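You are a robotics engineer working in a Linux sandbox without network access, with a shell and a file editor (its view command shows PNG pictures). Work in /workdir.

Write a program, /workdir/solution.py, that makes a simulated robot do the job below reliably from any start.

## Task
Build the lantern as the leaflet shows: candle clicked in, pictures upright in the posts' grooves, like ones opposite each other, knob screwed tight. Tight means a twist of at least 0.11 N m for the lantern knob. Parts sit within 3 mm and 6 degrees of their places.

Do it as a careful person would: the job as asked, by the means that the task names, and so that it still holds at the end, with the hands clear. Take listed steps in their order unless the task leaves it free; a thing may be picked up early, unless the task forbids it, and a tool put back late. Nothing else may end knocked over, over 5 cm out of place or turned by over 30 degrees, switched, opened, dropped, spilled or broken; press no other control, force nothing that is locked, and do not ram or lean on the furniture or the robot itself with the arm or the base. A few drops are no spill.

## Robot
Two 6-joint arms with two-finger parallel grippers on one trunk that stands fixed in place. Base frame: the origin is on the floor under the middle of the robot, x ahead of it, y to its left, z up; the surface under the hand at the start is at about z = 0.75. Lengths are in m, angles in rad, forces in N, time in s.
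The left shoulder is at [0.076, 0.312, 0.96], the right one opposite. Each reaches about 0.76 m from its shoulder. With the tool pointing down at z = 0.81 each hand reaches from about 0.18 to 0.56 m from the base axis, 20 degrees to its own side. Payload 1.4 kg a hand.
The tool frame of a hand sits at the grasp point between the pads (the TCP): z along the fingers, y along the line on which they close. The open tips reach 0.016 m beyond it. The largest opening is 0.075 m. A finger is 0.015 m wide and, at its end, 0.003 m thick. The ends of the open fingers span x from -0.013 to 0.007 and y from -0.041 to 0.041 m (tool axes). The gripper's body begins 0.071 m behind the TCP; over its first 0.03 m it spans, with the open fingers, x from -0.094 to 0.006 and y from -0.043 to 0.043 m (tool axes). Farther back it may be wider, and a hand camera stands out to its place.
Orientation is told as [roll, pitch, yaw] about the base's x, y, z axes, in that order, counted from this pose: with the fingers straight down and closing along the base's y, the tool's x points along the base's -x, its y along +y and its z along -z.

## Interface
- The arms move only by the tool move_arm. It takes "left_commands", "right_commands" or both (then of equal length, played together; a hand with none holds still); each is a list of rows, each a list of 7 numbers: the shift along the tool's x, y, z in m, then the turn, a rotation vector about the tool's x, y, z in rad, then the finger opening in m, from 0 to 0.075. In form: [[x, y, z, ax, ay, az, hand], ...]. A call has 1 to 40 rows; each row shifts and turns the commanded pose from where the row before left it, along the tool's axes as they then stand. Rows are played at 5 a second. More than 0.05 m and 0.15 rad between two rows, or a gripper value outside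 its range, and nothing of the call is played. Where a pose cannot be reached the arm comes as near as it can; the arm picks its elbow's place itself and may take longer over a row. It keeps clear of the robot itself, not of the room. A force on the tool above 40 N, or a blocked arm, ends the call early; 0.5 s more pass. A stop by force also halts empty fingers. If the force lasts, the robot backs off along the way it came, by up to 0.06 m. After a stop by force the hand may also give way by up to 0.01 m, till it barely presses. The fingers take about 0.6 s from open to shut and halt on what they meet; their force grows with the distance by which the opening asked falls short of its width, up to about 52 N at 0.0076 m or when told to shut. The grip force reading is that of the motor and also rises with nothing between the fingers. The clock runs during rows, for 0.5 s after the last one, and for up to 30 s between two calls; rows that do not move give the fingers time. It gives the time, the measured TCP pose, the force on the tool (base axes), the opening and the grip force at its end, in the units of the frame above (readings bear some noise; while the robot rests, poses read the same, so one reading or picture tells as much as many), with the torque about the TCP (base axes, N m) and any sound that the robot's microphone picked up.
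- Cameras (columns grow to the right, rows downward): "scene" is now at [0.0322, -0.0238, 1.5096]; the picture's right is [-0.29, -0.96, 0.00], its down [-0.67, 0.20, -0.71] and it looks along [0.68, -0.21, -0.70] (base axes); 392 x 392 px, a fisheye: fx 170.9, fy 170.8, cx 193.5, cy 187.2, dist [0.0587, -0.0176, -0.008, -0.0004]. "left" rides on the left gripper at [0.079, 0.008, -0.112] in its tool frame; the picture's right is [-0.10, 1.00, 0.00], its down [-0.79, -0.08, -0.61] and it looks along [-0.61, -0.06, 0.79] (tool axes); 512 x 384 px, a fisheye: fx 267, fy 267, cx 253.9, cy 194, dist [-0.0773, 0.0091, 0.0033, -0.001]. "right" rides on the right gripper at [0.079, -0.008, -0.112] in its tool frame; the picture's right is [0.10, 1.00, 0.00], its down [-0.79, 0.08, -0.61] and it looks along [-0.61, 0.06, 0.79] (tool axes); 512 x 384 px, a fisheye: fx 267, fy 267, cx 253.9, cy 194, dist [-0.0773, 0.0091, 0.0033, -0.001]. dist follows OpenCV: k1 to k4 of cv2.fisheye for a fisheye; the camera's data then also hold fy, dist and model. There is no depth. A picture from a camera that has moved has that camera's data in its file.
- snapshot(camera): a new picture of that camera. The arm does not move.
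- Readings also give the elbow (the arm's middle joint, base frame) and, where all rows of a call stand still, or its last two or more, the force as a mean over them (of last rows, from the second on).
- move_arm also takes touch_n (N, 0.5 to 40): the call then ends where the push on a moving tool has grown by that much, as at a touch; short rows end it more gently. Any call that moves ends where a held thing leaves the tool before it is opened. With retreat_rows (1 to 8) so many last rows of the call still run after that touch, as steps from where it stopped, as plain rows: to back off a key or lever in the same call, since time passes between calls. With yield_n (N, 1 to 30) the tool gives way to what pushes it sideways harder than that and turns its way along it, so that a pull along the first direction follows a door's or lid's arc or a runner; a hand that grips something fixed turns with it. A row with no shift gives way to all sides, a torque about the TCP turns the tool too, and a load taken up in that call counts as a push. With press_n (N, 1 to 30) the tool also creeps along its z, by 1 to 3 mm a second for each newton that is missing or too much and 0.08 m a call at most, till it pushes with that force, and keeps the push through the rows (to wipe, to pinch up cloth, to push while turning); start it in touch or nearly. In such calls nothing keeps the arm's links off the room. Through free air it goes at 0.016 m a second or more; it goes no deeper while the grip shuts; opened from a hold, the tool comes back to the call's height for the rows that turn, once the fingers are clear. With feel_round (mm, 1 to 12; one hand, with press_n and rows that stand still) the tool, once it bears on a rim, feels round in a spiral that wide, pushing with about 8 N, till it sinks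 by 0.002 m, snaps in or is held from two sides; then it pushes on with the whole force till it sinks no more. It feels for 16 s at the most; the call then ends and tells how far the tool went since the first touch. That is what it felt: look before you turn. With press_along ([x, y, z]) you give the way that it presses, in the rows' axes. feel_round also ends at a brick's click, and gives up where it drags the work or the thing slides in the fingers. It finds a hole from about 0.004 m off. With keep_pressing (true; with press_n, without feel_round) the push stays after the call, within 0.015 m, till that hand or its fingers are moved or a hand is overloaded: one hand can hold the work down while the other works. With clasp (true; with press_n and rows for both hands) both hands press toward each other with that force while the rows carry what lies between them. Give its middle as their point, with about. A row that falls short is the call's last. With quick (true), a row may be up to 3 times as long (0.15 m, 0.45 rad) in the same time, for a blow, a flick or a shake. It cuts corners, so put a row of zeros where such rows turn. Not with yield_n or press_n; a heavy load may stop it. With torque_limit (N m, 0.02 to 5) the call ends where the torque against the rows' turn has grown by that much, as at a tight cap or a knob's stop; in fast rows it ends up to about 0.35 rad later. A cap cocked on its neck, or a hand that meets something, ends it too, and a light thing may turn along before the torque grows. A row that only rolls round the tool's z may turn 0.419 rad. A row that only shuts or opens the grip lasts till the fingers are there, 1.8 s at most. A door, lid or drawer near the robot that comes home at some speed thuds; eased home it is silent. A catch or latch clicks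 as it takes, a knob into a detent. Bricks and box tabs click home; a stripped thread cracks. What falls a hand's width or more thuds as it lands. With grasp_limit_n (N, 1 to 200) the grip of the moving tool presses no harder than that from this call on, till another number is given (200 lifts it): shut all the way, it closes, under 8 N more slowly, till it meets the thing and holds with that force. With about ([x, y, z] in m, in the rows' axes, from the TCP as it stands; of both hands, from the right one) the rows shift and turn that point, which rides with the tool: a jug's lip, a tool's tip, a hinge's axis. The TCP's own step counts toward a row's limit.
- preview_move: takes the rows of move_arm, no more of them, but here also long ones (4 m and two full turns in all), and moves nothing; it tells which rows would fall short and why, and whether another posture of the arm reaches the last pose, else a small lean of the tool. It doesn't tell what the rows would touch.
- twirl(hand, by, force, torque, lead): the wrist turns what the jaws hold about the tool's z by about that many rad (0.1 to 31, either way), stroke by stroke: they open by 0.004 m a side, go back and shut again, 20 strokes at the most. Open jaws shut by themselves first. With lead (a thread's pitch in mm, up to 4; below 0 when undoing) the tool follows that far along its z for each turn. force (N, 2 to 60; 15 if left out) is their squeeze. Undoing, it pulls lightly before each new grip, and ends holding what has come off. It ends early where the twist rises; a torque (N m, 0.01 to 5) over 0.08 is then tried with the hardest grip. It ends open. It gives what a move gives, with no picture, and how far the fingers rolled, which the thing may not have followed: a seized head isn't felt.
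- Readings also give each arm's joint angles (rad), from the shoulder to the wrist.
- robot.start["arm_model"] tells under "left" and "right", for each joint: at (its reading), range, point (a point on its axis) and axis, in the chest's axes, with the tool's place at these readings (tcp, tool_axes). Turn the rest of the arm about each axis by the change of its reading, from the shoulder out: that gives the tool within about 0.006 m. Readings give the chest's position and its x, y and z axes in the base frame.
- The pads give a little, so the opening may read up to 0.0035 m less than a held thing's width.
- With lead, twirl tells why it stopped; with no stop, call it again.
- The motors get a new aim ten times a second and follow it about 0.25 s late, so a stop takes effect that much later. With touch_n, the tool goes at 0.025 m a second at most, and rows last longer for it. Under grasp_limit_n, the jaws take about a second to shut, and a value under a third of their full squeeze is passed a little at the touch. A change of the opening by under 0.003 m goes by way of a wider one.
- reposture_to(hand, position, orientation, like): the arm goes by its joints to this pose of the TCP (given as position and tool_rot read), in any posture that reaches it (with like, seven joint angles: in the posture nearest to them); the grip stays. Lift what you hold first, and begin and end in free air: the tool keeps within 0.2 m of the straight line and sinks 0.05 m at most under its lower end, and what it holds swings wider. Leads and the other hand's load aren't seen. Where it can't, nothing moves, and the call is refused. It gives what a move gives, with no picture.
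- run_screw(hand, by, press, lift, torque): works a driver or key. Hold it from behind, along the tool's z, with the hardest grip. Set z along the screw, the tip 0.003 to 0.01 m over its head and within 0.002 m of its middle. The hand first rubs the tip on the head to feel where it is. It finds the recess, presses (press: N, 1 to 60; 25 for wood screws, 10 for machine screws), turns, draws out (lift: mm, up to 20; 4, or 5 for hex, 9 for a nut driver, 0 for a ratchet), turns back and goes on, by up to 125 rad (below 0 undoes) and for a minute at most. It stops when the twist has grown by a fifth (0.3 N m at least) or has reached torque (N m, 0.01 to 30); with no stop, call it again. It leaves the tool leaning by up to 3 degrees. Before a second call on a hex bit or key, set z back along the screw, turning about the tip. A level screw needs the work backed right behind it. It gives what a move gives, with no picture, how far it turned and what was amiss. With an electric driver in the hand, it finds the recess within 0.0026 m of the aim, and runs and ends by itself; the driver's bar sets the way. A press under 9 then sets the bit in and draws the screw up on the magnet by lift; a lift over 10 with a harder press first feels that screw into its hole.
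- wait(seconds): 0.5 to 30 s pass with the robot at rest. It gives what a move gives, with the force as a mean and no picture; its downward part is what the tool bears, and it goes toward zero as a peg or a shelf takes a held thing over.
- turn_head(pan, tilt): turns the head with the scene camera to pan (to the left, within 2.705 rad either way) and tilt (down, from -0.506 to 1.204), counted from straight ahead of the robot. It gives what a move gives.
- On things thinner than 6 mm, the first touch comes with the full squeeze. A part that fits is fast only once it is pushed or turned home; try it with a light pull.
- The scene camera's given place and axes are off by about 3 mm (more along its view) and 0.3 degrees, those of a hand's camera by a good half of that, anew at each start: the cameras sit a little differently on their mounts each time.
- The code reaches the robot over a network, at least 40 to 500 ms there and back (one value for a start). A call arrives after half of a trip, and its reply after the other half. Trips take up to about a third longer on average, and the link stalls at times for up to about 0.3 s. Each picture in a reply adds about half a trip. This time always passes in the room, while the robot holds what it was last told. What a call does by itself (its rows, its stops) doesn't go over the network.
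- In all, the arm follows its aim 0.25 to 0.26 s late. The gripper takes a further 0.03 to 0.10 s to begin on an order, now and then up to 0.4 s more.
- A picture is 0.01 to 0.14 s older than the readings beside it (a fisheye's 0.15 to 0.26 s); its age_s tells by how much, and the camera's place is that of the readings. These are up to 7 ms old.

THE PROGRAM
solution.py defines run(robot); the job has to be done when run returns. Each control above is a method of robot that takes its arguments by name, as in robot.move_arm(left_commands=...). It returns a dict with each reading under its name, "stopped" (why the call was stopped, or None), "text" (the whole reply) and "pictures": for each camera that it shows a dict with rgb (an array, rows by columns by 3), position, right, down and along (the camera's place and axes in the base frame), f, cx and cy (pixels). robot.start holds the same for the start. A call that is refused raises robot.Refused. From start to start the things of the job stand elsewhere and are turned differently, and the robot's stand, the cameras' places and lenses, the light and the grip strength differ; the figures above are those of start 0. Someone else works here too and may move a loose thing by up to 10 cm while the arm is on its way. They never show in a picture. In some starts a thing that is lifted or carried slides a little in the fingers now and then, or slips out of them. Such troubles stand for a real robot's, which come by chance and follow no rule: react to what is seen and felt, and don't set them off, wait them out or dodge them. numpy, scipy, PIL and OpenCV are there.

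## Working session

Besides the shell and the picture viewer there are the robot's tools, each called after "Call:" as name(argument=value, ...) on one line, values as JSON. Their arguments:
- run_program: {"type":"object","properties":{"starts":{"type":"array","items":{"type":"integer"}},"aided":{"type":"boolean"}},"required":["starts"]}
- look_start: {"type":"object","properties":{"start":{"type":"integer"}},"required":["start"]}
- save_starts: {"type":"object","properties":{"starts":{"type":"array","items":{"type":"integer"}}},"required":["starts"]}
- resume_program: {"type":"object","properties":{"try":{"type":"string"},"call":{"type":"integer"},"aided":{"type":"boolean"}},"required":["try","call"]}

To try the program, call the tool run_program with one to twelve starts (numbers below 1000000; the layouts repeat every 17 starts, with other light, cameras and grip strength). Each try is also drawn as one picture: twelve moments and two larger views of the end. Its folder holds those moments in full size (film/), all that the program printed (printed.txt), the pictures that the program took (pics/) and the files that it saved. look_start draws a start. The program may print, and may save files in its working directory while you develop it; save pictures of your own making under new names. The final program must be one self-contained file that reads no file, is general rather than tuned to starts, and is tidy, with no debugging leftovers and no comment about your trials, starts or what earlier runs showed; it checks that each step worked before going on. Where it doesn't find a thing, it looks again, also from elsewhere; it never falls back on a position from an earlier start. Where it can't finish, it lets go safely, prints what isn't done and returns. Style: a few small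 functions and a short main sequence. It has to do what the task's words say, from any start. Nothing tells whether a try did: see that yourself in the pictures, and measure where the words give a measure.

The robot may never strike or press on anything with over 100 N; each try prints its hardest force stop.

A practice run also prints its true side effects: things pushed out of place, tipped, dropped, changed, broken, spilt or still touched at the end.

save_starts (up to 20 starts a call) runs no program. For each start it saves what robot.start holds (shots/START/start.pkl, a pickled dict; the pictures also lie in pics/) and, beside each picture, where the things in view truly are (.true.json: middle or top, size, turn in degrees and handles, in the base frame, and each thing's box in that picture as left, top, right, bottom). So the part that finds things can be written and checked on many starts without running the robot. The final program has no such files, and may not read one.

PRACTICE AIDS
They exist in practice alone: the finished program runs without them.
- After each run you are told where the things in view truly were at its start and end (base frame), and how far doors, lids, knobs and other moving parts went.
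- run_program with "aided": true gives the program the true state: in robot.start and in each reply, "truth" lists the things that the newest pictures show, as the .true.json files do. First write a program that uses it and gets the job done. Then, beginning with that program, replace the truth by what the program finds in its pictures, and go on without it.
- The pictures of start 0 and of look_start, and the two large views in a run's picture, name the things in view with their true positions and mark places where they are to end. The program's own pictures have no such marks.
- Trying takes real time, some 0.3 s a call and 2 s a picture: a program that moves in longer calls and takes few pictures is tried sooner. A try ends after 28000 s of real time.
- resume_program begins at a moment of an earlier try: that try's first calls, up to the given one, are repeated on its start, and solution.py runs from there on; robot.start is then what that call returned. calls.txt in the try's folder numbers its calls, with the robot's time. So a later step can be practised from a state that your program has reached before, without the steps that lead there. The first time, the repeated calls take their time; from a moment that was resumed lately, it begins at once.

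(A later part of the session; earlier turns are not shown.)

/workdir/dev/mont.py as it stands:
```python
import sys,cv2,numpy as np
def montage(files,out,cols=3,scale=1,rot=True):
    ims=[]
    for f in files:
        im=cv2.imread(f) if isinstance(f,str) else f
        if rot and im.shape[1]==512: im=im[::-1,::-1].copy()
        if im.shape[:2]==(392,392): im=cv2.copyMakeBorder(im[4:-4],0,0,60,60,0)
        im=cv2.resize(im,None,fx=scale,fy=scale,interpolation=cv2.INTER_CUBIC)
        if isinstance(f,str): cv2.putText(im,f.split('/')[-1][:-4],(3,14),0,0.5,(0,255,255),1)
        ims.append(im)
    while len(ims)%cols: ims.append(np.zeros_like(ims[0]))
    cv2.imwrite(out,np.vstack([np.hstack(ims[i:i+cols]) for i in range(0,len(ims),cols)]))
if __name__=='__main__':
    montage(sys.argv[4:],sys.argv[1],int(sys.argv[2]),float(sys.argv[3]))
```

```bash
cd /workdir; grep -v "look " runs/027_start41/log.txt | cut -c1-200 | tail -60
```

```text
[8 15s] spot knob True [0.72, -0.366, 0.752] True
[8 15s] spot candle True [0.291, 0.07, 0.752] True
[8 15s] locate base True
[15 40s] locate rack True
[41 94s] rack 10 [-91, 91, 1, 178] ['blos', 'fish', 'fish', 'blos']
[41 94s] locate top frame True
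[44 101s] locate knob True
[47 106s] STEP place_base
[47 106s] TAKE base [0.336, -0.052, 0.751]
[57 124s] took base left 0.0407 tilt 28
[67 137s] STEP insert_candle
[67 137s] TAKE candle [0.291, 0.069, 0.754]
[79 157s] took candle left 0.0318 tilt 14
[82 163s] watch 0.342
[86 169s] SLID candle [ 0.79  0.04 -0.61 -0.32 -3.08  0.12]
[98 183s] aligned [ 0.18 -1.56 -1.2   0.02 -0.1   0.05]
[100 186s]   pressed 1 [ 1.23 -0.09  2.79  0.32 -0.33  0.34] [0.1, -1.4, 1.1]
[100 186s]   START candle 0 True [ 1.23 -0.09  2.79  0.32 -0.33  0.34] 
[102 190s]    SOUND heard: snap
[102 190s]   pressed 2 [ 0.63  0.04 -0.31 -0.04  0.06 -0.22] [-2.0, 1.2, 1.9]
[103 191s]   HOME True [ 0.7  -0.22 -0.01 -0.    0.11 -0.12]
[108 195s] INSERTED candle [-0.08 -0.24 -0.28 -0.35  0.52  0.98]
[108 195s] STEP insert_posts
[108 195s] TAKE post [0.499, 0.088, 0.758]
[121 221s] took post left 0.0151 tilt 29
[124 225s] watch 0.34
[142 250s] aligned [-1.24 -1.06  2.34 -0.   -0.09  0.05]
[144 257s]   pressed 3 [-10.79 -16.49   1.3   -2.14   1.42  -0.1 ] [5.4, -3.5, 1.5]
[144 257s]   START post 0 True [-10.79 -16.49   1.3   -2.14   1.42  -0.1 ] 
[146 261s]   pressed 2 [ -9.68 -14.87   1.1   -2.25   1.53  -0.04] [0.9, -0.4, 2.6]
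[149 262s]   HOME True [-11.73 -18.15   0.78  -2.37   1.56   0.46]
[165 299s] PRINT the post does not sit in its place
[165 299s] locate post True
[168 304s] spot post True [0.377, -0.103, 0.76] False
[171 309s] TAKE post [0.377, -0.103, 0.76]
[171 309s] PRINT no grip takes the post to its place
[171 309s] locate post True
[174 313s] TAKE post [0.378, -0.104, 0.759]
[174 313s] PRINT no grip takes the post to its place
[174 313s] locate post True
[177 315s] TAKE post [0.378, -0.104, 0.758]
[177 315s] PRINT no grip takes the post to its place
[177 315s] locate post True
[180 318s] TAKE post [0.378, -0.104, 0.758]
[180 318s] PRINT no grip takes the post to its place
[180 318s] locate post True
[183 321s] Traceback (most recent call last):
  File "solution.py", line 1662, in dev_run
    for step in steps: say('STEP',step);pickle.dump(state(B),open(f'ck_{step}.pkl','wb'));getattr(B,step)()
                                                                                          ~~~~~~~~~~~~~~~^^
  File "solution.py", line 1509, in insert_posts
    self.attempt(self.posts[k], Seat(self.base, POST_PLACES[k]), self.insert)
    ~~~~~~~~~~~~^^^^^^^^^^^^^^^^^^^^^^^^^^^^^^^^^^^^^^^^^^^^^^^^^^^^^^^^^^^^^
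  File "solution.py", line 1601, in g
    r=f(s,*a,**k)
  File "solution.py", line 1447, in attempt
    raise Failed(f'the {part.name} is not in its place')
<run_path>.Failed: the post is not in its place

[183 321s] PRINT end, real 591 cpu 43
```

```bash
cd /workdir; grep -n "PRINT" runs/027_start35/log.txt | cut -c1-200; awk '/TAKE fish/{f=1} f' runs/027_start35/log.txt | cut -c1-170 | head -120
```

```text
246:[399 731s] PRINT the fish panel does not sit in its place
254:[419 786s] PRINT the left arm finds no clear way
476:[639 1184s] PRINT end, real 2282 cpu 142
[338 599s] TAKE fish panel [0.359, 0.276, 0.753]
[341 608s] look 113 left bas0.78 rac0.76 pos0.91 fis0.46 fis0.66
[343 610s] look 114 left rac0.76 pos0.95 fis0.51 fis0.67
[347 615s] look 115 left bas0.88 rac0.78 fis0.73 fis0.68
[347 615s] took fish panel left 0.0021 tilt 20
[350 625s] look 116 right bas0.65 pos0.84 pos0.84 pos0.78 pos0.86 blo0.91 blo0.71 can1.03
[350 625s] watch 0.312
[353 633s] look 117 right bas0.66 pos0.79 pos0.85 pos0.73 fis0.91 fis0.91 blo0.83 blo0.68 can0.99
[354 633s] look 118 left bas0.93 pos0.80 pos0.90 pos0.95 pos0.96 fis0.82 blo0.63 blo0.79 can1.16
[354 633s]   mouths [ 43.89  -1.69 -32.12] [-48.89  -1.51 -30.01]
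[357 638s] look 119 right bas0.64 pos0.79 pos0.84 pos0.75 pos0.87 fis0.86 fis0.87 blo0.70 can1.00
[358 638s] look 120 left bas0.77 rac0.74 pos0.78 pos0.91 pos0.80 pos0.97 fis0.82 blo0.67 blo0.74 can1.06
[358 638s]   mouths [ 35.91 -19.28 -15.45] [-54.67   0.82 -16.95]
[358 638s] aligned [-0.19  0.61  0.92 -0.22  0.83  0.38]
[362 652s] look 121 right bas0.66 pos0.75 pos0.77 pos0.68 fis0.91 fis0.91 blo0.71 can0.81
[363 652s] look 122 left pos0.70 pos0.57 pos0.49! pos0.78 fis0.75 blo0.62 blo0.83 can0.42
[363 652s]   mouths [50.31 -2.34  9.86] [-42.87  -6.52  10.44]
[363 652s]   START fish panel 0 False [ 1.77  8.2  84.98 -0.08 -0.51 -1.39] 
[366 656s] look 123 right bas0.65 pos0.80 pos0.79 pos0.69 fis0.85 fis0.83 blo0.71 can0.82
[367 656s] look 124 left bas0.92 pos0.86 pos0.89 pos0.94 pos0.94 fis0.80 blo0.79 blo0.75 can1.15
[367 656s]   mouths [ 43.75  -5.17 -23.66] [-48.78  -5.42 -21.33]
[370 661s] look 125 right bas0.67 pos0.81 pos0.77 pos0.71 fis0.89 fis0.89 blo0.69 can0.91
[371 661s] look 126 left bas0.72 rac0.66 pos0.79 pos0.89 pos0.82 pos0.95 fis0.79 blo0.72 blo0.75 can1.09
[371 661s]   mouths [ 36.34 -16.99 -15.23] [-53.96   3.18 -15.16]
[371 661s] aligned [ 1.08 -0.22  0.1  -0.63  0.65  0.53]
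[375 674s] look 127 right bas0.67 pos0.79 pos0.78 pos0.69 fis0.93 fis0.93 blo0.73 can0.82
[376 674s] look 128 left bas0.97 pos0.92 pos0.90 pos0.80 pos0.94 fis0.77 blo0.76 blo0.74 can1.12
[376 674s]   mouths [46.85  0.02 10.99] [-45.84  -0.08  12.84]
[376 674s]   START fish panel 1 True [ 1.53  3.06 83.63 -0.32 -0.48  0.23] 
[378 682s]   pressed 2 [ 1.82  2.12 -0.69  0.57 -0.47 -0.49] [-1.3, 1.0, 4.0]
[380 683s] look 129 right bas0.68 pos0.83 pos0.78 pos0.72 pos0.80 fis0.92 fis0.91 blo0.78
[381 683s] look 130 left bas0.62 pos0.93 pos0.82 pos0.90 blo0.55 blo0.76
[381 683s]   mouths [47.55  0.32 97.21] [-45.26  -0.04  95.98]
[381 683s]   HOME True [-1.7   3.72 -1.    1.08  1.05 -0.32]
[385 689s] look 131 left bas0.80 pos0.93 pos0.92 pos0.69 pos0.94 fis0.77 blo0.63 blo0.84 can1.08
[386 689s] look 132 right bas0.71 pos0.86 pos0.78 pos0.72 pos0.83 fis0.89 blo0.88 blo0.77
[392 708s] look 133 left bas0.74 rac0.63 pos0.81 pos0.92 pos0.85 pos0.91 fis0.85 blo0.71 blo0.86
[399 731s] look 134 right bas0.77 rac0.66 pos0.77 pos0.74 pos0.78 pos0.91 fis0.76 fis0.86 blo0.63 blo0.68 can1.15
[399 731s] PRINT the fish panel does not sit in its place
[399 731s] locate fish panel True
[406 753s] look 135 left bas0.78 rac0.72 pos0.90 pos0.85 pos0.86 pos0.91 fis0.76 blo0.64 blo0.79 can1.14
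[406 753s] TAKE fish panel [0.276, 0.039, 0.769]
[413 776s] look 136 right bas0.77 rac0.72 pos0.63 pos0.86 pos0.87 pos0.97 fis0.77 blo0.69 blo0.62
[415 778s] look 137 right bas0.73 rac0.79 pos0.29! pos0.85 pos0.84 pos0.97 fis0.76 fis0.81 blo0.80 blo0.57
[419 786s] look 138 right bas0.98 pos0.81 pos0.93 pos0.81 pos0.87 fis0.79 blo0.63 blo0.71 can1.10
[419 786s] took fish panel right 0.0018 tilt 24
[419 786s] PRINT the left arm finds no clear way
[424 813s] look 139 left bas0.53! pos0.84 pos0.83 pos0.89 fis1.04 fis1.04 blo0.82 blo0.80 can0.87
[424 813s] watch 0.311
[427 816s] look 140 left bas0.52! pos0.85 pos0.83 pos0.87 fis1.02 fis1.02 blo0.83 blo0.79 can0.85
[428 816s] look 141 right bas0.00! pos0.85 pos0.93 pos0.82 pos0.91 fis0.81 blo0.74 blo0.69 can1.14
[428 816s] SLID fish panel [-1.54 -0.12 -3.84  0.02 -0.21  0.  ]
[428 816s]   mouths [ 52.3    0.63 -21.94] [-40.76   1.06 -23.04]
[431 821s] look 142 left bas0.52! pos0.83 pos0.79 pos0.88 fis1.02 fis1.02 blo0.81 can0.86
[432 821s] look 143 right bas0.75 pos0.74 pos0.86 pos0.76 pos0.91 fis0.75 blo0.72 blo0.70 can1.22
[432 821s]   mouths [ 58.98   5.52 -14.12] [-31.95 -14.03 -13.3 ]
[435 826s] look 144 left bas0.52! pos0.85 pos0.79 pos0.86 fis1.03 fis1.02 blo0.80 can0.86
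[436 826s] look 145 right bas0.76 pos0.84 pos0.86 pos0.76 pos0.91 fis0.76 blo0.74 blo0.70 can1.18
[436 826s]   mouths [ 58.1    3.37 -14.65] [-32.94 -15.73 -13.81]
[436 826s] aligned [-1.6  -1.22 -1.26  0.24  0.26 -0.04]
[440 839s] look 146 left bas0.53! pos0.86 pos0.86 pos0.88 fis1.01 fis1.01 blo0.79 can0.84
[441 839s] look 147 right rac0.74 pos0.81 pos0.92 pos0.84 pos0.88 fis0.79 blo0.59 blo0.71 can1.20
[441 839s]   mouths [47.72  0.51 11.03] [-46.31  -0.17  11.96]
[441 839s]   START fish panel 0 True [-0.07  1.36 83.41  0.38  0.11 -0.18] 
[443 846s]   pressed 2 [ 0.98  0.53  1.17  0.12 -0.23 -0.29] [-1.1, 0.3, 2.1]
[445 847s] look 148 left bas0.18! pos0.91 pos0.87 pos0.89 fis0.98 fis0.95 blo0.81
[446 847s] look 149 right bas0.70 rac0.63 pos0.85 pos0.86 pos0.97 fis0.91 blo0.71 blo0.55
[446 847s]   mouths [46.25  0.38 92.44] [-46.52   0.36  93.81]
[446 847s]   HOME True [ 0.25 -0.42  1.41  0.22  0.02  0.1 ]
[450 853s] look 150 left bas0.19! pos0.91 pos0.92 pos0.90 fis0.98 blo0.86
[451 853s] look 151 right bas0.76 rac0.69 pos0.92 pos0.87 pos0.88 pos0.96 fis0.81 blo0.75 blo0.64
[451 853s] INSERTED fish panel [-0.12 -2.37 -1.11 -0.05 -0.65  0.13]
[451 853s] TAKE fish panel [0.412, 0.276, 0.752]
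[455 871s] look 152 left bas0.78 rac0.80 pos0.91 pos0.75 fis0.68
[457 873s] look 153 left bas0.78 rac0.79 pos0.89 pos0.67 fis0.66
[462 880s] look 154 left bas0.74 rac0.67 pos0.81 fis0.78
[462 880s] took fish panel left 0.0022 tilt 26
[465 885s] look 155 right bas0.75 lar1.06 pos0.90 pos0.83 pos0.88 pos0.91 fis0.75 blo0.93 blo0.78
[465 885s] watch 0.311
[468 892s] look 156 right bas0.75 lar1.05 pos0.88 pos0.80 pos0.87 pos0.88 fis0.77 fis1.03 fis1.04 blo0.92 blo0.76
[469 892s] look 157 left bas0.94 pos0.85 pos0.97 pos0.80 pos0.91 fis0.87 fis0.76 blo0.78 blo0.67 can1.08
[469 892s]   mouths [-53.81  -2.78 -23.39] [ 39.19  -2.78 -29.7 ]
[471 895s] look 158 right bas0.75 lar1.06 pos0.88 pos0.81 pos0.88 pos0.87 fis0.77 fis1.06 fis1.06 blo0.94 blo0.75
[472 895s] look 159 left pos0.88 pos0.77 pos0.84 pos0.84 fis0.84 fis0.67 blo0.79 blo0.72 can1.08
[472 895s]   mouths [-36.27  15.66 -15.13] [ 54.84  -3.15 -16.36]
[474 898s] look 160 right bas0.75 lar1.05 pos0.88 pos0.81 pos0.87 pos0.89 fis0.78 fis1.04 fis1.04 blo0.93 blo0.72
[475 898s] look 161 left pos0.86 pos0.92 pos0.83 pos0.83 fis0.86 fis0.67 blo0.74 blo0.67 can1.08
[475 898s]   mouths [-37.    18.39 -17.54] [ 53.5   -2.5  -18.23]
[475 898s] aligned [ 2.03  0.72  2.68  0.08 -0.18  0.5 ]
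[479 911s] look 162 right bas0.75 lar1.05 pos0.88 pos0.83 pos0.87 pos0.81 fis0.78 fis1.05 fis1.06 blo0.86 blo0.73
[480 911s] look 163 left pos0.90 pos0.78 pos0.82 pos0.91 fis0.88 fis0.79 blo0.73 blo0.82 can1.11
[480 911s]   mouths [-47.09   0.11  11.75] [48.68 -2.26 10.95]
[480 911s]   START fish panel 0 False [ 0.12  1.36 84.02  0.79 -0.4   0.33] 
[483 915s] look 164 right bas0.75 lar1.05 pos0.87 pos0.86 pos0.86 pos0.91 fis0.78 fis1.01 fis1.02 blo0.94 blo0.70
[484 915s] look 165 left pos0.89 pos0.90 pos0.84 pos0.89 fis0.87 fis0.79 blo0.73 blo0.60 can1.11
[484 915s]   mouths [-48.27  -3.44 -23.81] [ 44.89  -5.62 -24.71]
[486 918s] look 166 right bas0.75 lar1.04 pos0.89 pos0.87 pos0.88 pos0.92 fis0.77 fis1.05 fis1.05 blo0.96 blo0.70
[487 918s] look 167 left pos0.89 pos0.99 pos0.86 pos0.83 fis0.85 fis0.70 blo0.77 blo0.68 can1.09
[487 918s]   mouths [-36.59  18.25 -17.84] [ 53.96  -2.93 -18.21]
[487 918s] aligned [ 1.51  1.15  2.6   0.53 -0.06  0.41]
[491 931s] look 168 right bas0.74 lar1.05 pos0.88 pos0.84 pos0.88 pos0.86 fis0.78 fis1.02 fis1.02 blo0.93 blo0.73
[492 931s] look 169 left bas0.92 pos0.92 pos0.81 pos0.83 pos0.94 fis0.90 fis0.81 blo0.74 blo0.70 can1.12
[492 931s]   mouths [-47.12  -0.21  11.25] [45.8   0.32 10.27]
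[492 931s]   START fish panel 1 True [ 0.65  1.03 84.34  0.33 -0.3   0.14] 
[494 939s]   pressed 2 [ 0.12 -0.13  0.23 -0.14  0.19 -0.4 ] [-0.3, 0.4, 2.0]
[496 940s] look 170 right bas0.75 lar1.04 pos0.88 pos0.86 pos0.88 pos0.73 fis0.77 blo0.94 blo0.84
[497 940s] look 171 left bas0.79 lar1.03 pos0.88 pos0.56 pos0.99 fis0.52 blo0.87
[497 940s]   mouths [-46.77   2.21  95.96] [45.59  2.35 95.57]
[497 940s]   HOME False [ 0.28 -0.5  -0.4  -0.3  -0.22 -0.24]
[500 946s] look 172 right bas0.74 lar1.05 pos0.87 pos0.86 pos0.89 pos0.92 fis0.79 fis1.01 fis1.02 blo0.96 blo0.69
[501 946s] look 173 left pos0.89 pos0.89 pos0.61 pos0.86 fis0.85 fis0.83 blo0.75 blo0.56 can1.08
[501 946s]   mouths [-49.56  -2.68 -22.44] [ 43.22  -3.01 -22.98]
[505 953s] look 174 right bas0.74 lar1.05 pos0.88 pos0.86 pos0.89 pos0.92 fis0.78 fis1.02 fis1.01 blo0.98 blo0.71
[506 953s] look 175 left bas0.83 pos0.90 pos0.74 pos0.72 pos0.75 fis0.91 fis0.81 blo0.74 blo0.57 can1.10
[506 953s]   mouths [-55.63  -2.26 -17.54] [ 35.2   15.91 -17.  ]
[506 953s] aligned [0.21 2.19 1.67 0.3  0.69 0.38]
[510 967s] look 176 right bas0.75 lar1.05 pos0.86 pos0.84 pos0.86 pos0.82 fis0.79 fis1.00 fis1.00 blo0.91 blo0.73
[511 967s] look 177 left bas0.96 pos0.92 pos0.79 pos0.78 pos0.94 fis0.87 fis0.85 blo0.75 blo0.68 can1.14
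[511 967s]   mouths [-47.19   0.28  10.16] [46.12  0.52  9.39]
[511 967s]   START fish panel 2 True [ 0.44 -0.47 85.29  0.4  -0.25 -0.1 ] 
```

```bash
cd /workdir; awk '/\[511 967s\]   START/{f=1} f' runs/027_start35/log.txt | grep -v " look " | cut -c1-120 | head -90; sed -n '/\[108 195s\] TAKE/,/\[165 299s\] PRINT/p' runs/027_start41/log.txt | cut -c1-160
```

```text
[511 967s]   START fish panel 2 True [ 0.44 -0.47 85.29  0.4  -0.25 -0.1 ] 
[513 975s]   pressed 2 [ 0.66 -0.99  0.41  0.04  0.07  0.01] [-0.7, 1.3, 2.2]
[516 976s]   mouths [-46.4    2.27  95.64] [45.73  2.77 94.89]
[516 976s]   HOME False [ 0.17 -0.59 -0.14  0.13 -0.29  0.07]
[521 985s] watch 0.282
[523 985s]   mouths [-48.2   -2.63 -23.18] [ 44.62  -3.12 -24.  ]
[528 993s]   mouths [-37.09  19.1  -17.56] [ 53.43  -0.87 -18.22]
[528 993s] aligned [ 2.2  -0.54  2.41  0.19 -0.19  0.29]
[533 1006s] SLID fish panel [ 0.8   2.72 -3.03  2.    1.65 -2.34]
[533 1006s]   mouths [-45.48  -0.53  12.72] [49.26 -2.11 11.83]
[533 1006s]   START fish panel 3 False [-0.43  1.88 82.88  0.2  -0.3  -0.15] 
[537 1010s]   mouths [-47.6   -4.08 -18.85] [ 45.27  -4.44 -19.98]
[541 1015s]   mouths [-36.16  17.51 -14.81] [ 54.36  -2.97 -15.64]
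[541 1015s] aligned [ 1.5   1.4  -0.26  0.18 -0.24  0.19]
[546 1028s]   mouths [-46.88  -0.17  13.75] [49.43 -3.25 12.25]
[546 1028s]   START fish panel 4 False [ 1.38  2.29 82.11  0.49 -0.57  0.01] 
[550 1032s]   mouths [-49.81  -6.9  -19.32] [ 42.67  -7.65 -21.17]
[555 1039s]   mouths [-54.94  -3.49 -14.58] [ 35.78  14.87 -14.41]
[558 1042s]   mouths [-55.21  -0.64 -16.38] [ 35.54  17.4  -16.92]
[558 1042s] aligned [ 0.48  0.47  1.28 -0.02 -0.04  0.43]
[563 1055s]   mouths [-45.54  -0.46  10.29] [46.91 -0.04  8.62]
[563 1055s]   START fish panel 5 True [ 0.21 -0.47 85.65  0.03 -0.73 -0.07] 
[565 1063s]   pressed 2 [ 0.07 -0.49  1.29 -0.02 -0.02 -0.33] [-0.8, 1.4, 2.5]
[570 1064s]   mouths [-44.24   1.15  94.8 ] [47.96  3.35 94.71]
[570 1064s]   HOME False [-1.33 -0.18  0.5   0.31 -0.09 -0.43]
[574 1071s]   mouths [-46.56  -2.97 -20.03] [ 45.79  -3.18 -21.02]
[577 1075s]   mouths [-36.79  16.36 -17.96] [ 53.47  -2.19 -19.2 ]
[580 1078s]   mouths [-34.28  17.62 -12.  ] [ 55.65  -2.05 -12.58]
[580 1078s] aligned [ 0.35  0.52 -3.09  0.21 -0.    0.46]
[585 1091s]   mouths [-45.31  -1.02  11.79] [49.46 -1.34 11.33]
[585 1091s]   START fish panel 6 False [-1.    0.85 83.73 -0.    0.07 -0.09] 
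[590 1098s] watch 0.28
[592 1098s]   mouths [-46.11  -2.35 -22.4 ] [ 46.11  -2.53 -24.59]
[597 1106s]   mouths [-33.73  18.   -16.01] [ 56.44  -1.75 -17.  ]
[597 1106s] aligned [-0.29  0.33  1.27 -0.17 -0.07  0.05]
[602 1119s]   mouths [-45.86  -1.52  11.28] [49.2  -1.48 10.15]
[602 1119s]   START fish panel 7 False [-0.3   1.27 84.6   0.   -0.15 -0.41] 
[606 1123s]   mouths [-45.31  -2.33 -22.17] [ 47.    -2.78 -23.66]
[609 1126s]   mouths [-53.68  -3.24 -16.72] [ 36.95  14.22 -18.07]
[613 1131s]   mouths [-54.25  -0.7  -15.02] [ 36.09  17.82 -15.61]
[613 1131s] aligned [-0.14  0.86  0.27 -0.43  0.14 -0.06]
[618 1144s]   mouths [-45.47  -0.78  11.79] [47.77 -0.92 11.07]
[618 1144s]   START fish panel 8 True [-0.33  0.97 84.08  0.04 -0.11 -0.45] 
[620 1152s]   pressed 2 [-0.74 -0.12  1.04  0.02  0.22 -0.13] [2.7, -1.2, 5.4]
[623 1153s]   mouths [-44.63   1.63  95.9 ] [47.91  3.09 95.82]
[623 1153s]   HOME False [-1.61 -0.05 -0.25  0.46  0.2   0.06]
[627 1160s]   mouths [-47.99  -4.32 -22.7 ] [ 44.06  -4.47 -23.75]
[632 1166s]   mouths [-34.56  18.22 -17.55] [ 55.35  -1.17 -18.24]
[632 1166s] aligned [ 0.3   0.37  2.84 -0.13  0.14  0.01]
[637 1180s]   mouths [-45.31  -1.17  11.4 ] [49.31 -1.15 11.01]
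[637 1180s]   START fish panel 9 False [-1.09  1.26 84.23 -0.03  0.22 -0.75] 
[639 1184s] Traceback (most recent call last):
  File "solution.py", line 1662, in dev_run
    for step in steps: say('STEP',step);pickle.dump(state(B),open(f'ck_{step}.pkl','wb'));getattr(B,step)()
                                                                                          ~~~~~~~~~~~~~~~^^
  File "solution.py", line 1520, in insert_panels
    self.attempt(panel, Seat(self.base, SIDES[k], [self.posts[(k + 2) % 4], self.posts[(k + 3) % 4]]), self.insert)
    ~~~~~~~~~~~~^^^^^^^^^^^^^^^^^^^^^^^^^^^^^^^^^^^^^^^^^^^^^^^^^^^^^^^^^^^^^^^^^^^^^^^^^^^^^^^^^^^^^^^^^^^^^^^^^^^
  File "solution.py", line 1601, in g
    r=f(s,*a,**k)
  File "solution.py", line 1442, in attempt
    return put_in(part, seat)
  File "solution.py", line 1601, in g
    r=f(s,*a,**k)
  File "solution.py", line 1315, in insert
    self.observe(part)
    ~~~~~~~~~~~~^^^^^^
  File "solution.py", line 1601, in g
    r=f(s,*a,**k)
  File "solution.py", line 1212, in observe
    self.check_hold(part, watched=True)
    ~~~~~~~~~~~~~~~^^^^^^^^^^^^^^^^^^^^
  File "solution.py", line 1601, in g
    r=f(s,*a,**k)
  File "solution.py", line 1114, in check_hold
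    seen = [self.look(arm).seen.get(part) for arm in (self.other(part.parent), part.parent)[not watched:]]
            ~~~~~~~~~^^^^^
  File "solution.py", line 1601, in g
    r=f(s,*a,**k)
  File "solution.py", line 776, in look
    view = self.snapshot(arm.camera)
  File "solution.py", line 1601, in g
    r=f(s,*a,**k)
  File "solution.py", line 767, in snapshot
    picture = self.robot.snapshot(camera=name)['pictures'][name]
              ~~~~~~~~~~~~~~~~~~~^^^^^^^^^^^^^
  File "solution.py", line 1590, in call
    if s.t>s.limit: raise RuntimeError('slow')
                    ^^^^^^^^^^^^^^^^^^^^^^^^^^
RuntimeError: slow
[108 195s] TAKE post [0.499, 0.088, 0.758]
[111 207s] look 32 left lar1.03 rac0.90 pos0.83 pos0.82 pos1.01 fis0.81 blo0.64
[113 209s] look 33 left lar1.00 rac0.96 pos0.00! pos0.87 pos0.99 fis0.83 blo0.68
[121 221s] look 34 left lar1.00 rac0.94 pos0.83 pos1.03 pos1.03 fis0.79 blo0.66
[121 221s] took post left 0.0151 tilt 29
[124 225s] look 35 right bas0.90 lar0.94 top0.82 sma1.03 can0.95
[124 225s] watch 0.34
[127 232s] look 36 right bas0.85 lar0.92 top0.82 sma1.03 pos0.76 pos0.76 can1.00
[128 232s] look 37 left bas1.10 lar1.07 top1.00 pos0.97 pos0.96 can1.11
[133 240s] look 38 right bas0.87 lar0.90 top0.83 sma1.04 pos0.87 pos0.87 can0.97
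[134 240s] look 39 left bas1.02 lar1.04 top1.02 pos1.03 pos1.02 can1.08
[138 247s] look 40 right bas0.86 lar0.90 top0.83 sma1.03 pos0.85 pos0.85 can0.98
[139 247s] look 41 left bas1.03 lar1.05 top1.05 pos1.02 pos1.00 can1.10
[141 250s] look 42 right bas0.86 lar0.91 top0.83 sma1.04 pos0.86 pos0.87 can0.97
[142 250s] look 43 left bas1.04 lar1.04 top1.02 pos1.06 pos1.05 can1.07
[142 250s] aligned [-1.24 -1.06  2.34 -0.   -0.09  0.05]
[144 257s]   pressed 3 [-10.79 -16.49   1.3   -2.14   1.42  -0.1 ] [5.4, -3.5, 1.5]
[144 257s]   START post 0 True [-10.79 -16.49   1.3   -2.14   1.42  -0.1 ] 
[146 261s]   pressed 2 [ -9.68 -14.87   1.1   -2.25   1.53  -0.04] [0.9, -0.4, 2.6]
[148 262s] look 44 right bas0.87 lar0.92 top0.84 sma1.04 pos0.88 pos0.88 can0.99
[149 262s] look 45 left bas1.07 lar1.05 top1.01 pos0.99 pos0.99 can1.11
[149 262s]   HOME True [-11.73 -18.15   0.78  -2.37   1.56   0.46]
[153 268s] look 46 left bas1.03 lar1.07 top0.94 pos0.02! can1.12
[154 268s] look 47 right bas0.85 lar0.92 top0.83 sma1.04 pos0.08! can0.99
[159 277s] look 48 left bas1.11 lar1.02 top0.92 rac0.55 pos0.29! can1.23
[165 299s] look 49 right bas0.83 lar1.03 top0.90 pos0.98 pos0.88 pos0.04! can1.15
[165 299s] PRINT the post does not sit in its place
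```

```bash
cd /workdir; for s in 36 39 31; do echo == $s; grep -E "stroke|STOP|THREAD|PRINT" runs/027_start$s/log.txt | awk '/THREAD/{f=1} f' | cut -c1-190 | sed 's/np.float64//g' | tail -n +11 | head -22; done
```

```text
== 36
[899 1695s] stroke False 0.04 h 2.5 yaw 80 -23 [(0.31, -0.116, 0.972, -94.0, 0), (0.31, -0.116, 0.917, -12.0, 0)]
[905 1715s] stroke False 0.07 h 2.5 yaw 80 -23 [(0.31, -0.115, 0.971, 117.0, 0), (0.31, -0.115, 0.917, -11.0, 0)]
[911 1735s] stroke False 0.08 h 2.1 yaw 80 -23 [(0.31, -0.115, 0.971, -32.0, 0), (0.31, -0.115, 0.917, -11.0, 0)]
[918 1763s] stroke False 0.03 h 1.8 yaw 80 -22 [(0.31, -0.115, 0.971, 179.0, 0), (0.31, -0.115, 0.917, -11.0, 0)]
[925 1793s] stroke False 0.11 h 1.4 yaw 80 -22 [(0.31, -0.115, 0.97, 30.0, 0), (0.31, -0.115, 0.917, -11.0, 0)]
[932 1825s] stroke False 0.15 h 1.1 yaw 79 -22 [(0.31, -0.115, 0.97, -57.0, 0), (0.31, -0.115, 0.917, -12.0, 0)]
[939 1858s] stroke False 0.15 h 1.1 yaw 79 -22 [(0.31, -0.115, 0.97, -67.0, 0), (0.31, -0.115, 0.917, -12.0, 0)]
[945 1874s]    STOP move_arm stopped in row 7 (right hand): the torque grew by the amount asked; the commanded pose is now the measured one stopped in row 7 (right hand): the torque grew by 
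[946 1875s] stroke True -0.01 h 0.8 yaw 79 113 [(0.31, -0.115, 0.97, -71.0, 0), (0.31, -0.115, 0.917, -12.0, 0)]
[955 1908s] stroke False 0.16 h 0.9 yaw 79 -22 [(0.31, -0.115, 0.97, -71.0, 0), (0.31, -0.115, 0.917, -13.0, 0)]
[963 1944s] stroke False 0.19 h 0.3 yaw 78 -22 [(0.31, -0.115, 0.97, -74.0, 0), (0.31, -0.115, 0.917, -13.0, 0)]
[970 1978s] stroke False 0.18 h 0.5 yaw 78 -22 [(0.309, -0.115, 0.97, -77.0, 0), (0.309, -0.115, 0.917, -13.0, 0)]
[978 2012s] stroke False 0.21 h 0.5 yaw 78 -21 [(0.309, -0.115, 0.97, -79.0, 0), (0.309, -0.115, 0.917, -13.0, 0)]
[986 2045s] stroke False 0.17 h 0.3 yaw 77 -22 [(0.309, -0.115, 0.97, -81.0, 0), (0.309, -0.115, 0.917, -14.0, 0)]
[993 2078s] stroke False 0.22 h 0.4 yaw 77 -21 [(0.309, -0.115, 0.97, -81.0, 0), (0.309, -0.115, 0.917, -14.0, 0)]
[1001 2111s] stroke False 0.12 h 0.3 yaw 77 -22 [(0.309, -0.115, 0.97, -83.0, 0), (0.309, -0.115, 0.917, -14.0, 0)]
[1010 2146s] stroke False 0.17 h 0.4 yaw 77 -22 [(0.309, -0.115, 0.97, -83.0, 0), (0.309, -0.115, 0.917, -14.0, 0)]
[1017 2177s] stroke False 0.19 h 0.5 yaw 77 -22 [(0.309, -0.115, 0.97, -85.0, 0), (0.309, -0.115, 0.917, -14.0, 0)]
[1025 2212s] stroke False 0.16 h 0.1 yaw 76 -22 [(0.309, -0.115, 0.97, -86.0, 0), (0.309, -0.115, 0.917, -15.0, 0)]
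[1032 2229s]    STOP move_arm stopped in row 6 (right hand): the torque grew by the amount asked; the commanded pose is now the measured one stopped in row 6 (right hand): the torque grew by
[1033 2230s] stroke True -0.05 h 0 yaw 76 116 [(0.308, -0.115, 0.97, -87.0, 0), (0.308, -0.115, 0.917, -15.0, 0)]
[1040 2241s] stroke False 0.0 h 0.4 yaw 76 128 [(0.308, -0.115, 0.97, -87.0, 0), (0.308, -0.115, 0.917, -15.0, 0)]
== 39
[811 1538s] stroke False 0.08 h 2.5 yaw 159 -24 [(0.276, -0.138, 0.972, -43.0, 0), (0.276, -0.138, 0.918, 69.0, 0)]
[818 1564s] stroke False 0.02 h 2.0 yaw 159 -24 [(0.276, -0.138, 0.971, 167.0, 0), (0.276, -0.138, 0.918, 69.0, 0)]
[826 1592s] stroke False 0.09 h 1.6 yaw 159 -24 [(0.276, -0.138, 0.971, 19.0, 0), (0.276, -0.138, 0.917, 69.0, 0)]
[835 1622s] stroke False 0.04 h 1.2 yaw 159 -24 [(0.275, -0.138, 0.971, -130.0, 0), (0.275, -0.138, 0.917, 69.0, 0)]
[844 1654s] stroke False 0.08 h 1.0 yaw 159 -24 [(0.275, -0.138, 0.97, 81.0, 0), (0.275, -0.138, 0.917, 69.0, 0)]
[852 1687s] stroke False 0.1 h 0.2 yaw 159 -24 [(0.276, -0.138, 0.97, 0.0, 0), (0.276, -0.138, 0.917, 68.0, 0)]
[859 1715s]    STOP move_arm stopped in row 40 (right hand): the torque grew by the amount asked; the commanded pose is now the measured one stopped in row 40 (right hand): the torque grew b
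[860 1716s] stroke True -0.04 h 0.1 yaw 159 29 [(0.276, -0.138, 0.97, -3.0, 0), (0.276, -0.138, 0.917, 68.0, 0)]
[869 1748s] stroke False 0.12 h 0.2 yaw 159 -24 [(0.276, -0.138, 0.97, -11.0, 0), (0.276, -0.138, 0.917, 68.0, 0)]
[878 1783s] stroke False 0.14 h 0.1 yaw 158 -23 [(0.275, -0.138, 0.97, -13.0, 0), (0.275, -0.138, 0.917, 68.0, 0)]
[887 1816s] stroke False 0.1 h 0.2 yaw 158 -24 [(0.275, -0.138, 0.97, -17.0, 0), (0.275, -0.138, 0.917, 68.0, 0)]
[894 1847s] stroke False 0.1 h 0.1 yaw 158 -24 [(0.275, -0.139, 0.97, -18.0, 0), (0.275, -0.139, 0.917, 68.0, 0)]
[902 1880s] stroke False 0.12 h 0.1 yaw 158 -24 [(0.275, -0.139, 0.97, -19.0, 0), (0.275, -0.139, 0.917, 67.0, 0)]
[910 1914s] stroke False 0.14 h 0.3 yaw 158 -23 [(0.275, -0.139, 0.97, -20.0, 0), (0.275, -0.139, 0.917, 67.0, 0)]
[918 1948s] stroke False 0.14 h 0.2 yaw 158 -24 [(0.275, -0.139, 0.97, -22.0, 0), (0.275, -0.139, 0.917, 67.0, 0)]
[926 1981s] stroke False 0.14 h 0 yaw 157 -24 [(0.275, -0.139, 0.97, -24.0, 0), (0.275, -0.139, 0.917, 67.0, 0)]
[933 1999s]    STOP move_arm stopped in row 10 (right hand): the torque grew by the amount asked; the commanded pose is now the measured one stopped in row 10 (right hand): the torque grew b
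[934 2000s] stroke True -0.01 h 0 yaw 157 105 [(0.275, -0.139, 0.97, -25.0, 0), (0.275, -0.139, 0.917, 67.0, 0)]
[943 2031s] stroke False 0.19 h 0 yaw 157 -23 [(0.275, -0.139, 0.97, -25.0, 0), (0.275, -0.139, 0.917, 67.0, 0)]
[948 2043s] PRINT end, real 4042 cpu 167
== 31
[829 1621s] stroke False 0.04 h 2.7 yaw 80 -19 [(0.317, -0.071, 0.972, 169.0, 0), (0.317, -0.071, 0.917, -12.0, 0)]
[835 1641s] stroke False 0.05 h 2.2 yaw 80 -18 [(0.317, -0.071, 0.971, 20.0, 0), (0.317, -0.071, 0.917, -12.0, 0)]
[843 1674s] stroke False 0.03 h 1.7 yaw 80 -18 [(0.316, -0.071, 0.971, -130.0, 0), (0.316, -0.071, 0.917, -12.0, 0)]
[850 1702s] stroke False 0.08 h 1.2 yaw 80 -18 [(0.316, -0.071, 0.971, 82.0, 0), (0.316, -0.071, 0.917, -12.0, 0)]
[857 1733s] stroke False 0.14 h 1.0 yaw 79 -18 [(0.316, -0.071, 0.97, -66.0, 0), (0.316, -0.071, 0.917, -12.0, 0)]
[863 1750s]    STOP move_arm stopped in row 8 (right hand): the torque grew by the amount asked; the commanded pose is now the measured one stopped in row 8 (right hand): the torque grew by 
[864 1750s] stroke True 0.0 h 0.8 yaw 79 115 [(0.317, -0.071, 0.97, -155.0, 0), (0.317, -0.071, 0.917, -12.0, 0)]
[871 1780s] stroke False 0.11 h 0.8 yaw 79 -17 [(0.317, -0.071, 0.97, -158.0, 0), (0.317, -0.071, 0.917, -12.0, 0)]
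[878 1813s] stroke False 0.2 h 0.6 yaw 79 -17 [(0.317, -0.071, 0.97, -159.0, 0), (0.317, -0.071, 0.917, -12.0, 0)]
[884 1828s]    STOP move_arm stopped in row 4 (right hand): the torque grew by the amount asked; the commanded pose is now the measured one stopped in row 4 (right hand): the torque grew by 
[885 1828s] stroke True -0.03 h 0.3 yaw 79 125 [(0.316, -0.071, 0.97, -163.0, 0), (0.316, -0.071, 0.917, -13.0, 0)]
[893 1842s]    STOP move_arm stopped in row 4 (right hand): the torque grew by the amount asked; the commanded pose is now the measured one stopped in row 4 (right hand): the torque grew by 
[894 1843s] stroke True -0.03 h 0.5 yaw 79 127 [(0.317, -0.071, 0.97, -164.0, 0), (0.317, -0.071, 0.917, -13.0, 0)]
[899 1858s] PRINT end, real 3565 cpu 172
```

```bash
cd /workdir; grep -E -B2 -A3 "slipped|left the tool|not show in" runs/02[4-7]*/log.txt | grep -v " look " | cut -c1-190 | sed 's/runs.//; s/.log.txt//' | head -90
```

```text
025_start2-[210 535s] OPEN 18 True [ 0.06 -0.07  1.33] -5 [('frame', [0.385, -0.412, 0.798], -114.0, 0), (' knob', [0.385, -0.412, 0.851], -100.0, 0)]
025_start2:[214 549s]    STOP move_arm stopped in row 32 (right hand): the held thing left the tool; the commanded pose is now the measured one stopped in row 32 (right hand): t
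025_start2-[215 550s] Traceback (most recent call last):
025_start2-  File "solution.py", line 1487, in dev_run
025_start2-    for step in steps: say('STEP',step);pickle.dump(state(B),open(f'ck_{step}.pkl','wb'));getattr(B,step)()
--
025_start2-  File "solution.py", line 649, in play
025_start2-    raise Failed(f"the {self.name} arm was stopped: {reply['stopped'] or 'out of reach'}")
025_start2:<run_path>.Failed: the right arm was stopped: stopped in row 32 (right hand): the held thing left the tool; the commanded pose is now the measured one
025_start2-
025_start2-[215 550s] PRINT end, real 629 cpu 13
--
026_start17:[308 516s] PRINT the blossom panel does not show in the fingers
026_start17-[313 524s] watch 0.28
--
026_start17:[339 564s] PRINT the blossom panel does not show in the fingers
026_start17-[344 573s] watch 0.28
--
026_start17:[364 606s] PRINT the blossom panel does not show in the fingers
026_start17-[369 615s] watch 0.281
--
026_start17:[410 687s] PRINT the blossom panel does not show in the fingers
026_start17-[415 696s] watch 0.279
--
026_start17:[432 723s] PRINT the blossom panel does not show in the fingers
026_start17-[434 730s] Traceback (most recent call last):
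026_start17-  File "solution.py", line 1633, in dev_run
026_start17-    for step in steps: say('STEP',step);pickle.dump(state(B),open(f'ck_{step}.pkl','wb'));getattr(B,step)()
--
026_start18:[467 921s] PRINT the blossom panel does not show in the fingers
026_start18-[473 942s] watch 0.31
--
026_start18:[702 1360s] PRINT the blossom panel does not show in the fingers
026_start18-[708 1381s] watch 0.313
--
026_start23:[384 669s] PRINT the blossom panel does not show in the fingers
026_start23-[389 677s] watch 0.28
--
026_start23:[406 704s] PRINT the blossom panel does not show in the fingers
026_start23-[411 713s] watch 0.281
--
026_start23:[431 745s] PRINT the blossom panel does not show in the fingers
026_start23-[436 753s] watch 0.28
--
026_start23:[456 783s] PRINT the blossom panel does not show in the fingers
026_start23-[461 792s] watch 0.28
--
026_start23:[478 818s] PRINT the blossom panel does not show in the fingers
026_start23-[480 824s] Traceback (most recent call last):
026_start23-  File "solution.py", line 1633, in dev_run
026_start23-    for step in steps: say('STEP',step);pickle.dump(state(B),open(f'ck_{step}.pkl','wb'));getattr(B,step)()
--
026_start26:[839 1665s] PRINT the blossom panel does not show in the fingers
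026_start26-[844 1677s] watch 0.31
--
026_start27:[1569 3010s] PRINT the blossom panel does not show in the fingers
026_start27-[1574 3019s] watch 0.312
--
026_start27:[1628 3112s] PRINT the blossom panel does not show in the fingers
026_start27-[1633 3121s] watch 0.312
--
026_start27:[1653 3155s] PRINT the blossom panel does not show in the fingers
026_start27-[1658 3164s] watch 0.311
--
026_start27:[1695 3225s] PRINT the blossom panel does not show in the fingers
026_start27-[1700 3234s] watch 0.312
--
026_start27:[1745 3314s] PRINT the blossom panel does not show in the fingers
026_start27-[1747 3322s] Traceback (most recent call last):
026_start27-  File "solution.py", line 1633, in dev_run
026_start27-    for step in steps: say('STEP',step);pickle.dump(state(B),open(f'ck_{step}.pkl','wb'));getattr(B,step)()
--
026_start28:[310 668s] PRINT the blossom panel does not show in the fingers
026_start28-[315 680s] watch 0.281
--
026_start28:[333 717s] PRINT the blossom panel does not show in the fingers
026_start28-[338 730s] watch 0.28
--
026_start28:[357 769s] PRINT the blossom panel does not show in the fingers
026_start28-[362 781s] watch 0.28
--
026_start28:[392 846s] PRINT the blossom panel does not show in the fingers
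026_start28-[397 859s] watch 0.279
--
026_start28:[415 895s] PRINT the blossom panel does not show in the fingers
026_start28-[417 904s] Traceback (most recent call last):
026_start28-  File "solution.py", line 1633, in dev_run
026_start28-    for step in steps: say('STEP',step);pickle.dump(state(B),open(f'ck_{step}.pkl','wb'));getattr(B,step)()
--
027_start29:[89 203s]    STOP move_arm stopped in row 5 (left hand): the held thing left the tool; the commanded pose is now the measured one stopped in row 5 (left hand): the h
```

```bash
cd /workdir; for s in 29 39; do grep -v " look " runs/027_start$s/log.txt | grep -B4 -A8 "STOP.*left the tool" | cut -c1-150; echo; done; grep -c "SLID" runs/02[67]*/log.txt | sed 's/runs.//;s/.log.txt//' | tr '\n' ' '; grep -h "SLID" runs/027*/log.txt | awk '{m=0; s=$0; gsub(/.*\[/,"",s); gsub(/\]/,"",s); n=split(s,a," "); for(i=1;i<=n;i++){v=a[i]<0?-a[i]:a[i]; if(v>m)m=v}; if(m>6) print}' | cut -c1-120
```

```text
[62 136s] locate base True
[65 139s] spot base None [0.394, -0.101, 0.75] True
[71 158s] spot base True [0.331, -0.093, 0.752] True
[74 163s] TAKE base [0.331, -0.094, 0.752]
[89 203s]    STOP move_arm stopped in row 5 (left hand): the held thing left the tool; the commanded pose is now the measured one stopped in row 5 (le
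[90 204s] PRINT the left arm was stopped: stopped in row 5 (left hand): the held thing left the tool; the commanded pose is now the measured one
[91 205s] locate base True
[97 227s] TAKE base [0.327, -0.087, 0.752]
[109 245s] took base right 0.0407 tilt 18
[119 261s] STEP insert_candle
[119 261s] TAKE candle [0.524, -0.053, 0.749]
[132 281s] took candle right 0.032 tilt 29
[136 293s] watch 0.31

[458 846s] TAKE top frame [0.296, -0.362, 0.756]
[470 874s] took top frame right 0.0133 tilt 20
[474 889s] watch 0.282
[475 894s]    SOUND heard: thud
[475 894s]    STOP move_arm stopped in row 19 (right hand): the held thing left the tool; the commanded pose is now the measured one heard: thud stopp
[476 895s] PRINT the right arm was stopped: stopped in row 19 (right hand): the held thing left the tool; the commanded pose is now the measured one
[477 896s] locate top frame True
[480 901s] TAKE top frame [0.279, -0.32, 0.756]
[492 927s] took top frame right 0.0134 tilt 20
[496 942s] watch 0.279
[514 972s] aligned [ 0.44  0.95  0.06  0.08 -0.25 -0.02]
[516 976s]   pressed 1 [-1.87 -1.15 12.04 -0.4   0.23 -0.32] [1.3, 1.4, 7.7]
[520 982s]   pressed 1 [-1.88 -3.13 12.17 -0.99  0.47 -0.53] [-0.2, 0.4, 6.1]

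026_start17:0 026_start18:78 026_start19:0 026_start20:0 026_start21:1 026_start22:6 026_start23:1 026_start24:0 026_start25:0 026_start26:0 026_start27:6 026_start28:0 027_start29:11 027_start30:2 027_start31:14 027_start32:0 027_start33:7 027_start34:2 027_start35:3 027_start36:4 027_start37:4 027_start38:0 027_start39:5 027_start41:1 [489 898s] SLID fish panel [ -9.96   0.14 -22.55   0.33  -3.51  -0.45]
[493 903s] SLID fish panel [11.16  0.22 20.19 -0.29  2.5   0.23]
[507 931s] SLID fish panel [ -4.93  -0.02 -21.89  -0.24  -5.33   0.33]
[511 936s] SLID fish panel [ 6.97 -0.17 21.48  0.21  5.49 -0.19]
[525 964s] SLID fish panel [ -9.75  -0.03 -20.29   0.13  -2.65  -0.3 ]
[532 974s] SLID fish panel [ 9.31  0.2  19.18 -0.06  3.15  0.13]
[348 666s] SLID blossom panel [ -3.59   0.31 -17.11  -1.36  -7.21  -0.58]
[352 674s] SLID blossom panel [ 4.85 -0.23 14.61  1.31  6.2   0.22]
[369 706s] SLID blossom panel [ -3.89   0.05 -15.24  -0.55  -6.49   0.23]
[373 712s] SLID blossom panel [ 6.12 -0.3  15.15  0.53  6.56 -0.13]
[389 742s] SLID blossom panel [ -4.77  -0.14 -15.93  -0.51  -6.44   0.38]
[396 752s] SLID blossom panel [ 5.46  0.05 14.57  0.55  7.03 -0.4 ]
[416 788s] SLID blossom panel [ -2.55  -0.1  -26.56  -0.    -6.39  -0.12]
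[420 794s] SLID blossom panel [ 6.46  0.06 26.57  0.05  6.36  0.2 ]
[433 820s] SLID blossom panel [ -4.98  -0.04 -26.44   0.07  -6.08   0.05]
[437 826s] SLID blossom panel [ 7.53  0.01 25.97 -0.12  5.61 -0.06]
[237 414s] SLID post [ 5.14 -0.04  6.56  0.13 15.27  1.65]
[401 691s] SLID fish panel [ -3.21  -0.05 -15.14  -0.23  -5.98  -0.36]
[405 696s] SLID fish panel [ 4.06  0.04 16.83  0.24  6.28  0.4 ]
[312 521s] SLID post [-0.44 -0.15  2.68  0.21  6.61  1.29]
[415 701s] SLID blossom panel [-6.32 -0.31 -7.42 -0.21  0.95  0.3 ]
[563 979s] SLID fish panel [-6.5  -0.35 -2.23 -0.1  -0.76  0.29]
[205 392s] SLID post [ 0.95  0.03 -1.92 -0.46 -7.69 -0.54]
```

```bash
cd /workdir; grep -l "left the tool" runs/*/calls.txt runs/*/log.txt runs/*/printed.txt 2>/dev/null | tr '\n' ' '; echo; grep -H "SLID fish panel \[ -9.96\|SLID blossom panel \[ -3.59\|SLID fish panel \[ -3.21" runs/027*/log.txt; grep -A12 -B6 "SLID fish panel \[ -9.96" runs/027_start29/log.txt | cut -c1-150;  grep -A8 -B6 "SLID blossom panel \[ -3.59" runs/027_start31/log.txt | cut -c1-150
```

```text
runs/021_start3/log.txt runs/025_start2/log.txt runs/027_start29/log.txt runs/027_start37/log.txt runs/027_start39/log.txt runs/021_start3/printed.txt runs/025_start2/printed.txt 
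runs/027_start29/log.txt:[489 898s] SLID fish panel [ -9.96   0.14 -22.55   0.33  -3.51  -0.45]
runs/027_start31/log.txt:[348 666s] SLID blossom panel [ -3.59   0.31 -17.11  -1.36  -7.21  -0.58]
runs/027_start33/log.txt:[401 691s] SLID fish panel [ -3.21  -0.05 -15.14  -0.23  -5.98  -0.36]
[484 889s] look 159 left bas0.98 pos0.86 pos0.84 pos0.87 pos0.94 fis0.74 blo0.73 blo0.79 can1.21
[484 889s]   mouths [47.26 -0.4  11.22] [-45.68   0.06  11.01]
[484 889s]   START fish panel 0 True [-0.43  0.74 84.44 -0.04  0.13  0.49] 
[486 897s]   pressed 2 [ 0.27 -0.41  1.12 -0.34  0.02 -0.3 ] [-1.6, 0.9, 0.9]
[488 898s] look 160 right bas0.18! pos0.67 pos0.86 pos0.54 fis0.85 fis0.85 blo0.81
[489 898s] look 161 left bas0.72 top0.95 pos0.97 pos0.94 pos0.90 blo0.74 blo0.83
[489 898s] SLID fish panel [ -9.96   0.14 -22.55   0.33  -3.51  -0.45]
[489 898s]   mouths [50.   -0.61 74.01] [-43.65   0.48  68.8 ]
[489 898s]   HOME False [-6.34  0.26 24.47  0.17  3.06 -0.14]
[492 903s] look 162 right bas0.24! pos0.64 pos0.86 pos0.53 fis0.96 fis0.96 blo0.84 can0.99
[493 903s] look 163 left pos0.82 pos0.83 pos0.84 pos0.96 fis0.73 blo0.78 blo0.80 can1.17
[493 903s] SLID fish panel [11.16  0.22 20.19 -0.29  2.5   0.23]
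[493 903s]   mouths [46.75 -0.42  2.07] [-47.03  -0.13   2.53]
[496 908s] look 164 right bas0.24! pos0.66 pos0.85 pos0.56 fis0.99 fis0.99 blo0.71 blo0.82 can0.97
[497 908s] look 165 left bas0.85 pos0.77 pos0.87 pos0.86 pos0.89 fis0.77 blo0.71 blo0.78 can1.17
[497 908s]   mouths [ 34.71 -16.94 -18.2 ] [-56.6    3.48 -17.87]
[497 908s] aligned [ 1.43 -1.5   3.15 -0.02 -0.19  0.15]
[501 922s] look 166 right bas0.24! pos0.66 pos0.87 pos0.53 fis1.00 fis1.00 blo0.83 can0.97
[502 922s] look 167 left bas0.99 pos0.91 pos0.83 pos0.86 pos0.95 fis0.74 blo0.72 blo0.76 can1.20
[341 657s]   START blossom panel 0 True [ 0.24  2.4  83.18  0.14  1.25  0.26] 
[343 666s]   pressed 2 [-0.96 -0.9   1.05 -0.17  0.45  0.45] [-0.5, 0.7, 1.8]
[345 666s] look 110 right bas0.27! pos0.60 pos0.72 pos0.87 blo0.67 blo0.00!
[346 666s] look 111 left bas0.88 top0.90 pos0.85 pos1.04 pos0.89 can0.99
[347 666s] look 112 right bas0.27! pos0.59 pos0.71 pos0.87 blo0.68 blo0.70
[348 666s] look 113 left bas0.88 top0.90 pos0.86 pos1.06 pos0.90 can1.01
[348 666s] SLID blossom panel [ -3.59   0.31 -17.11  -1.36  -7.21  -0.58]
[348 666s]   mouths [43.45 -0.52 83.48] [-49.68   2.86  74.8 ]
[348 666s]   HOME False [-4.78 -2.03 16.24 -1.24  5.32  1.34]
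[351 674s] look 114 right bas0.37! pos0.59 pos0.70 pos0.86 blo0.80 blo0.81 can1.05
[352 674s] look 115 left bas1.03 pos0.97 pos0.85 pos0.91 pos0.84 blo0.80 can1.18
[352 674s] SLID blossom panel [ 4.85 -0.23 14.61  1.31  6.2   0.22]
[352 674s]   mouths [43.99 -0.79 -6.68] [-49.41  -0.17  -5.35]
[355 679s] look 116 right bas0.38! pos0.58 pos0.71 pos0.86 blo0.73 blo0.73 can1.07
[356 679s] look 117 left bas0.85 pos0.90 pos0.97 pos0.77 pos0.88 blo0.86 can1.18
```

```bash
cd /workdir; python3 dev/mont.py dev/a.png 2 0.6 runs/027_start29/ov/160.jpg runs/027_start29/ov/161.jpg runs/027_start31/ov/112.jpg runs/027_start31/ov/110.jpg; grep -B3 -A3 "left the tool" runs/021_start3/log.txt | cut -c1-150 | head
```

```text
[53 124s] look 16 left pos1.11 pos1.04 rac0.74 fis0.75 blo0.68 blo0.88 can0.50
[53 124s] took candle left opening 0.0329 tilt 30 in hand [ 0.74 -1.72 -1.   -1.51  0.   -0.01]
[55 129s] look 17 right bas0.93 lar1.11 top0.00!
[56 132s]    STOP move_arm stopped in row 10 (left hand): the held thing left the tool; the commanded pose is now the measured one stopped in row 10 (
[57 133s] PRINT the left arm was stopped: stopped in row 10 (left hand): the held thing left the tool; the commanded pose is now the measured one
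[59 135s] look 18 right bas0.94 lar1.08 top1.06
[61 142s] look 19 left bas0.84 top0.80 pos1.20 rac0.63 can0.33!
[62 142s] look 20 left bas0.79 top0.79 pos1.13 rac0.69 can0.44
```

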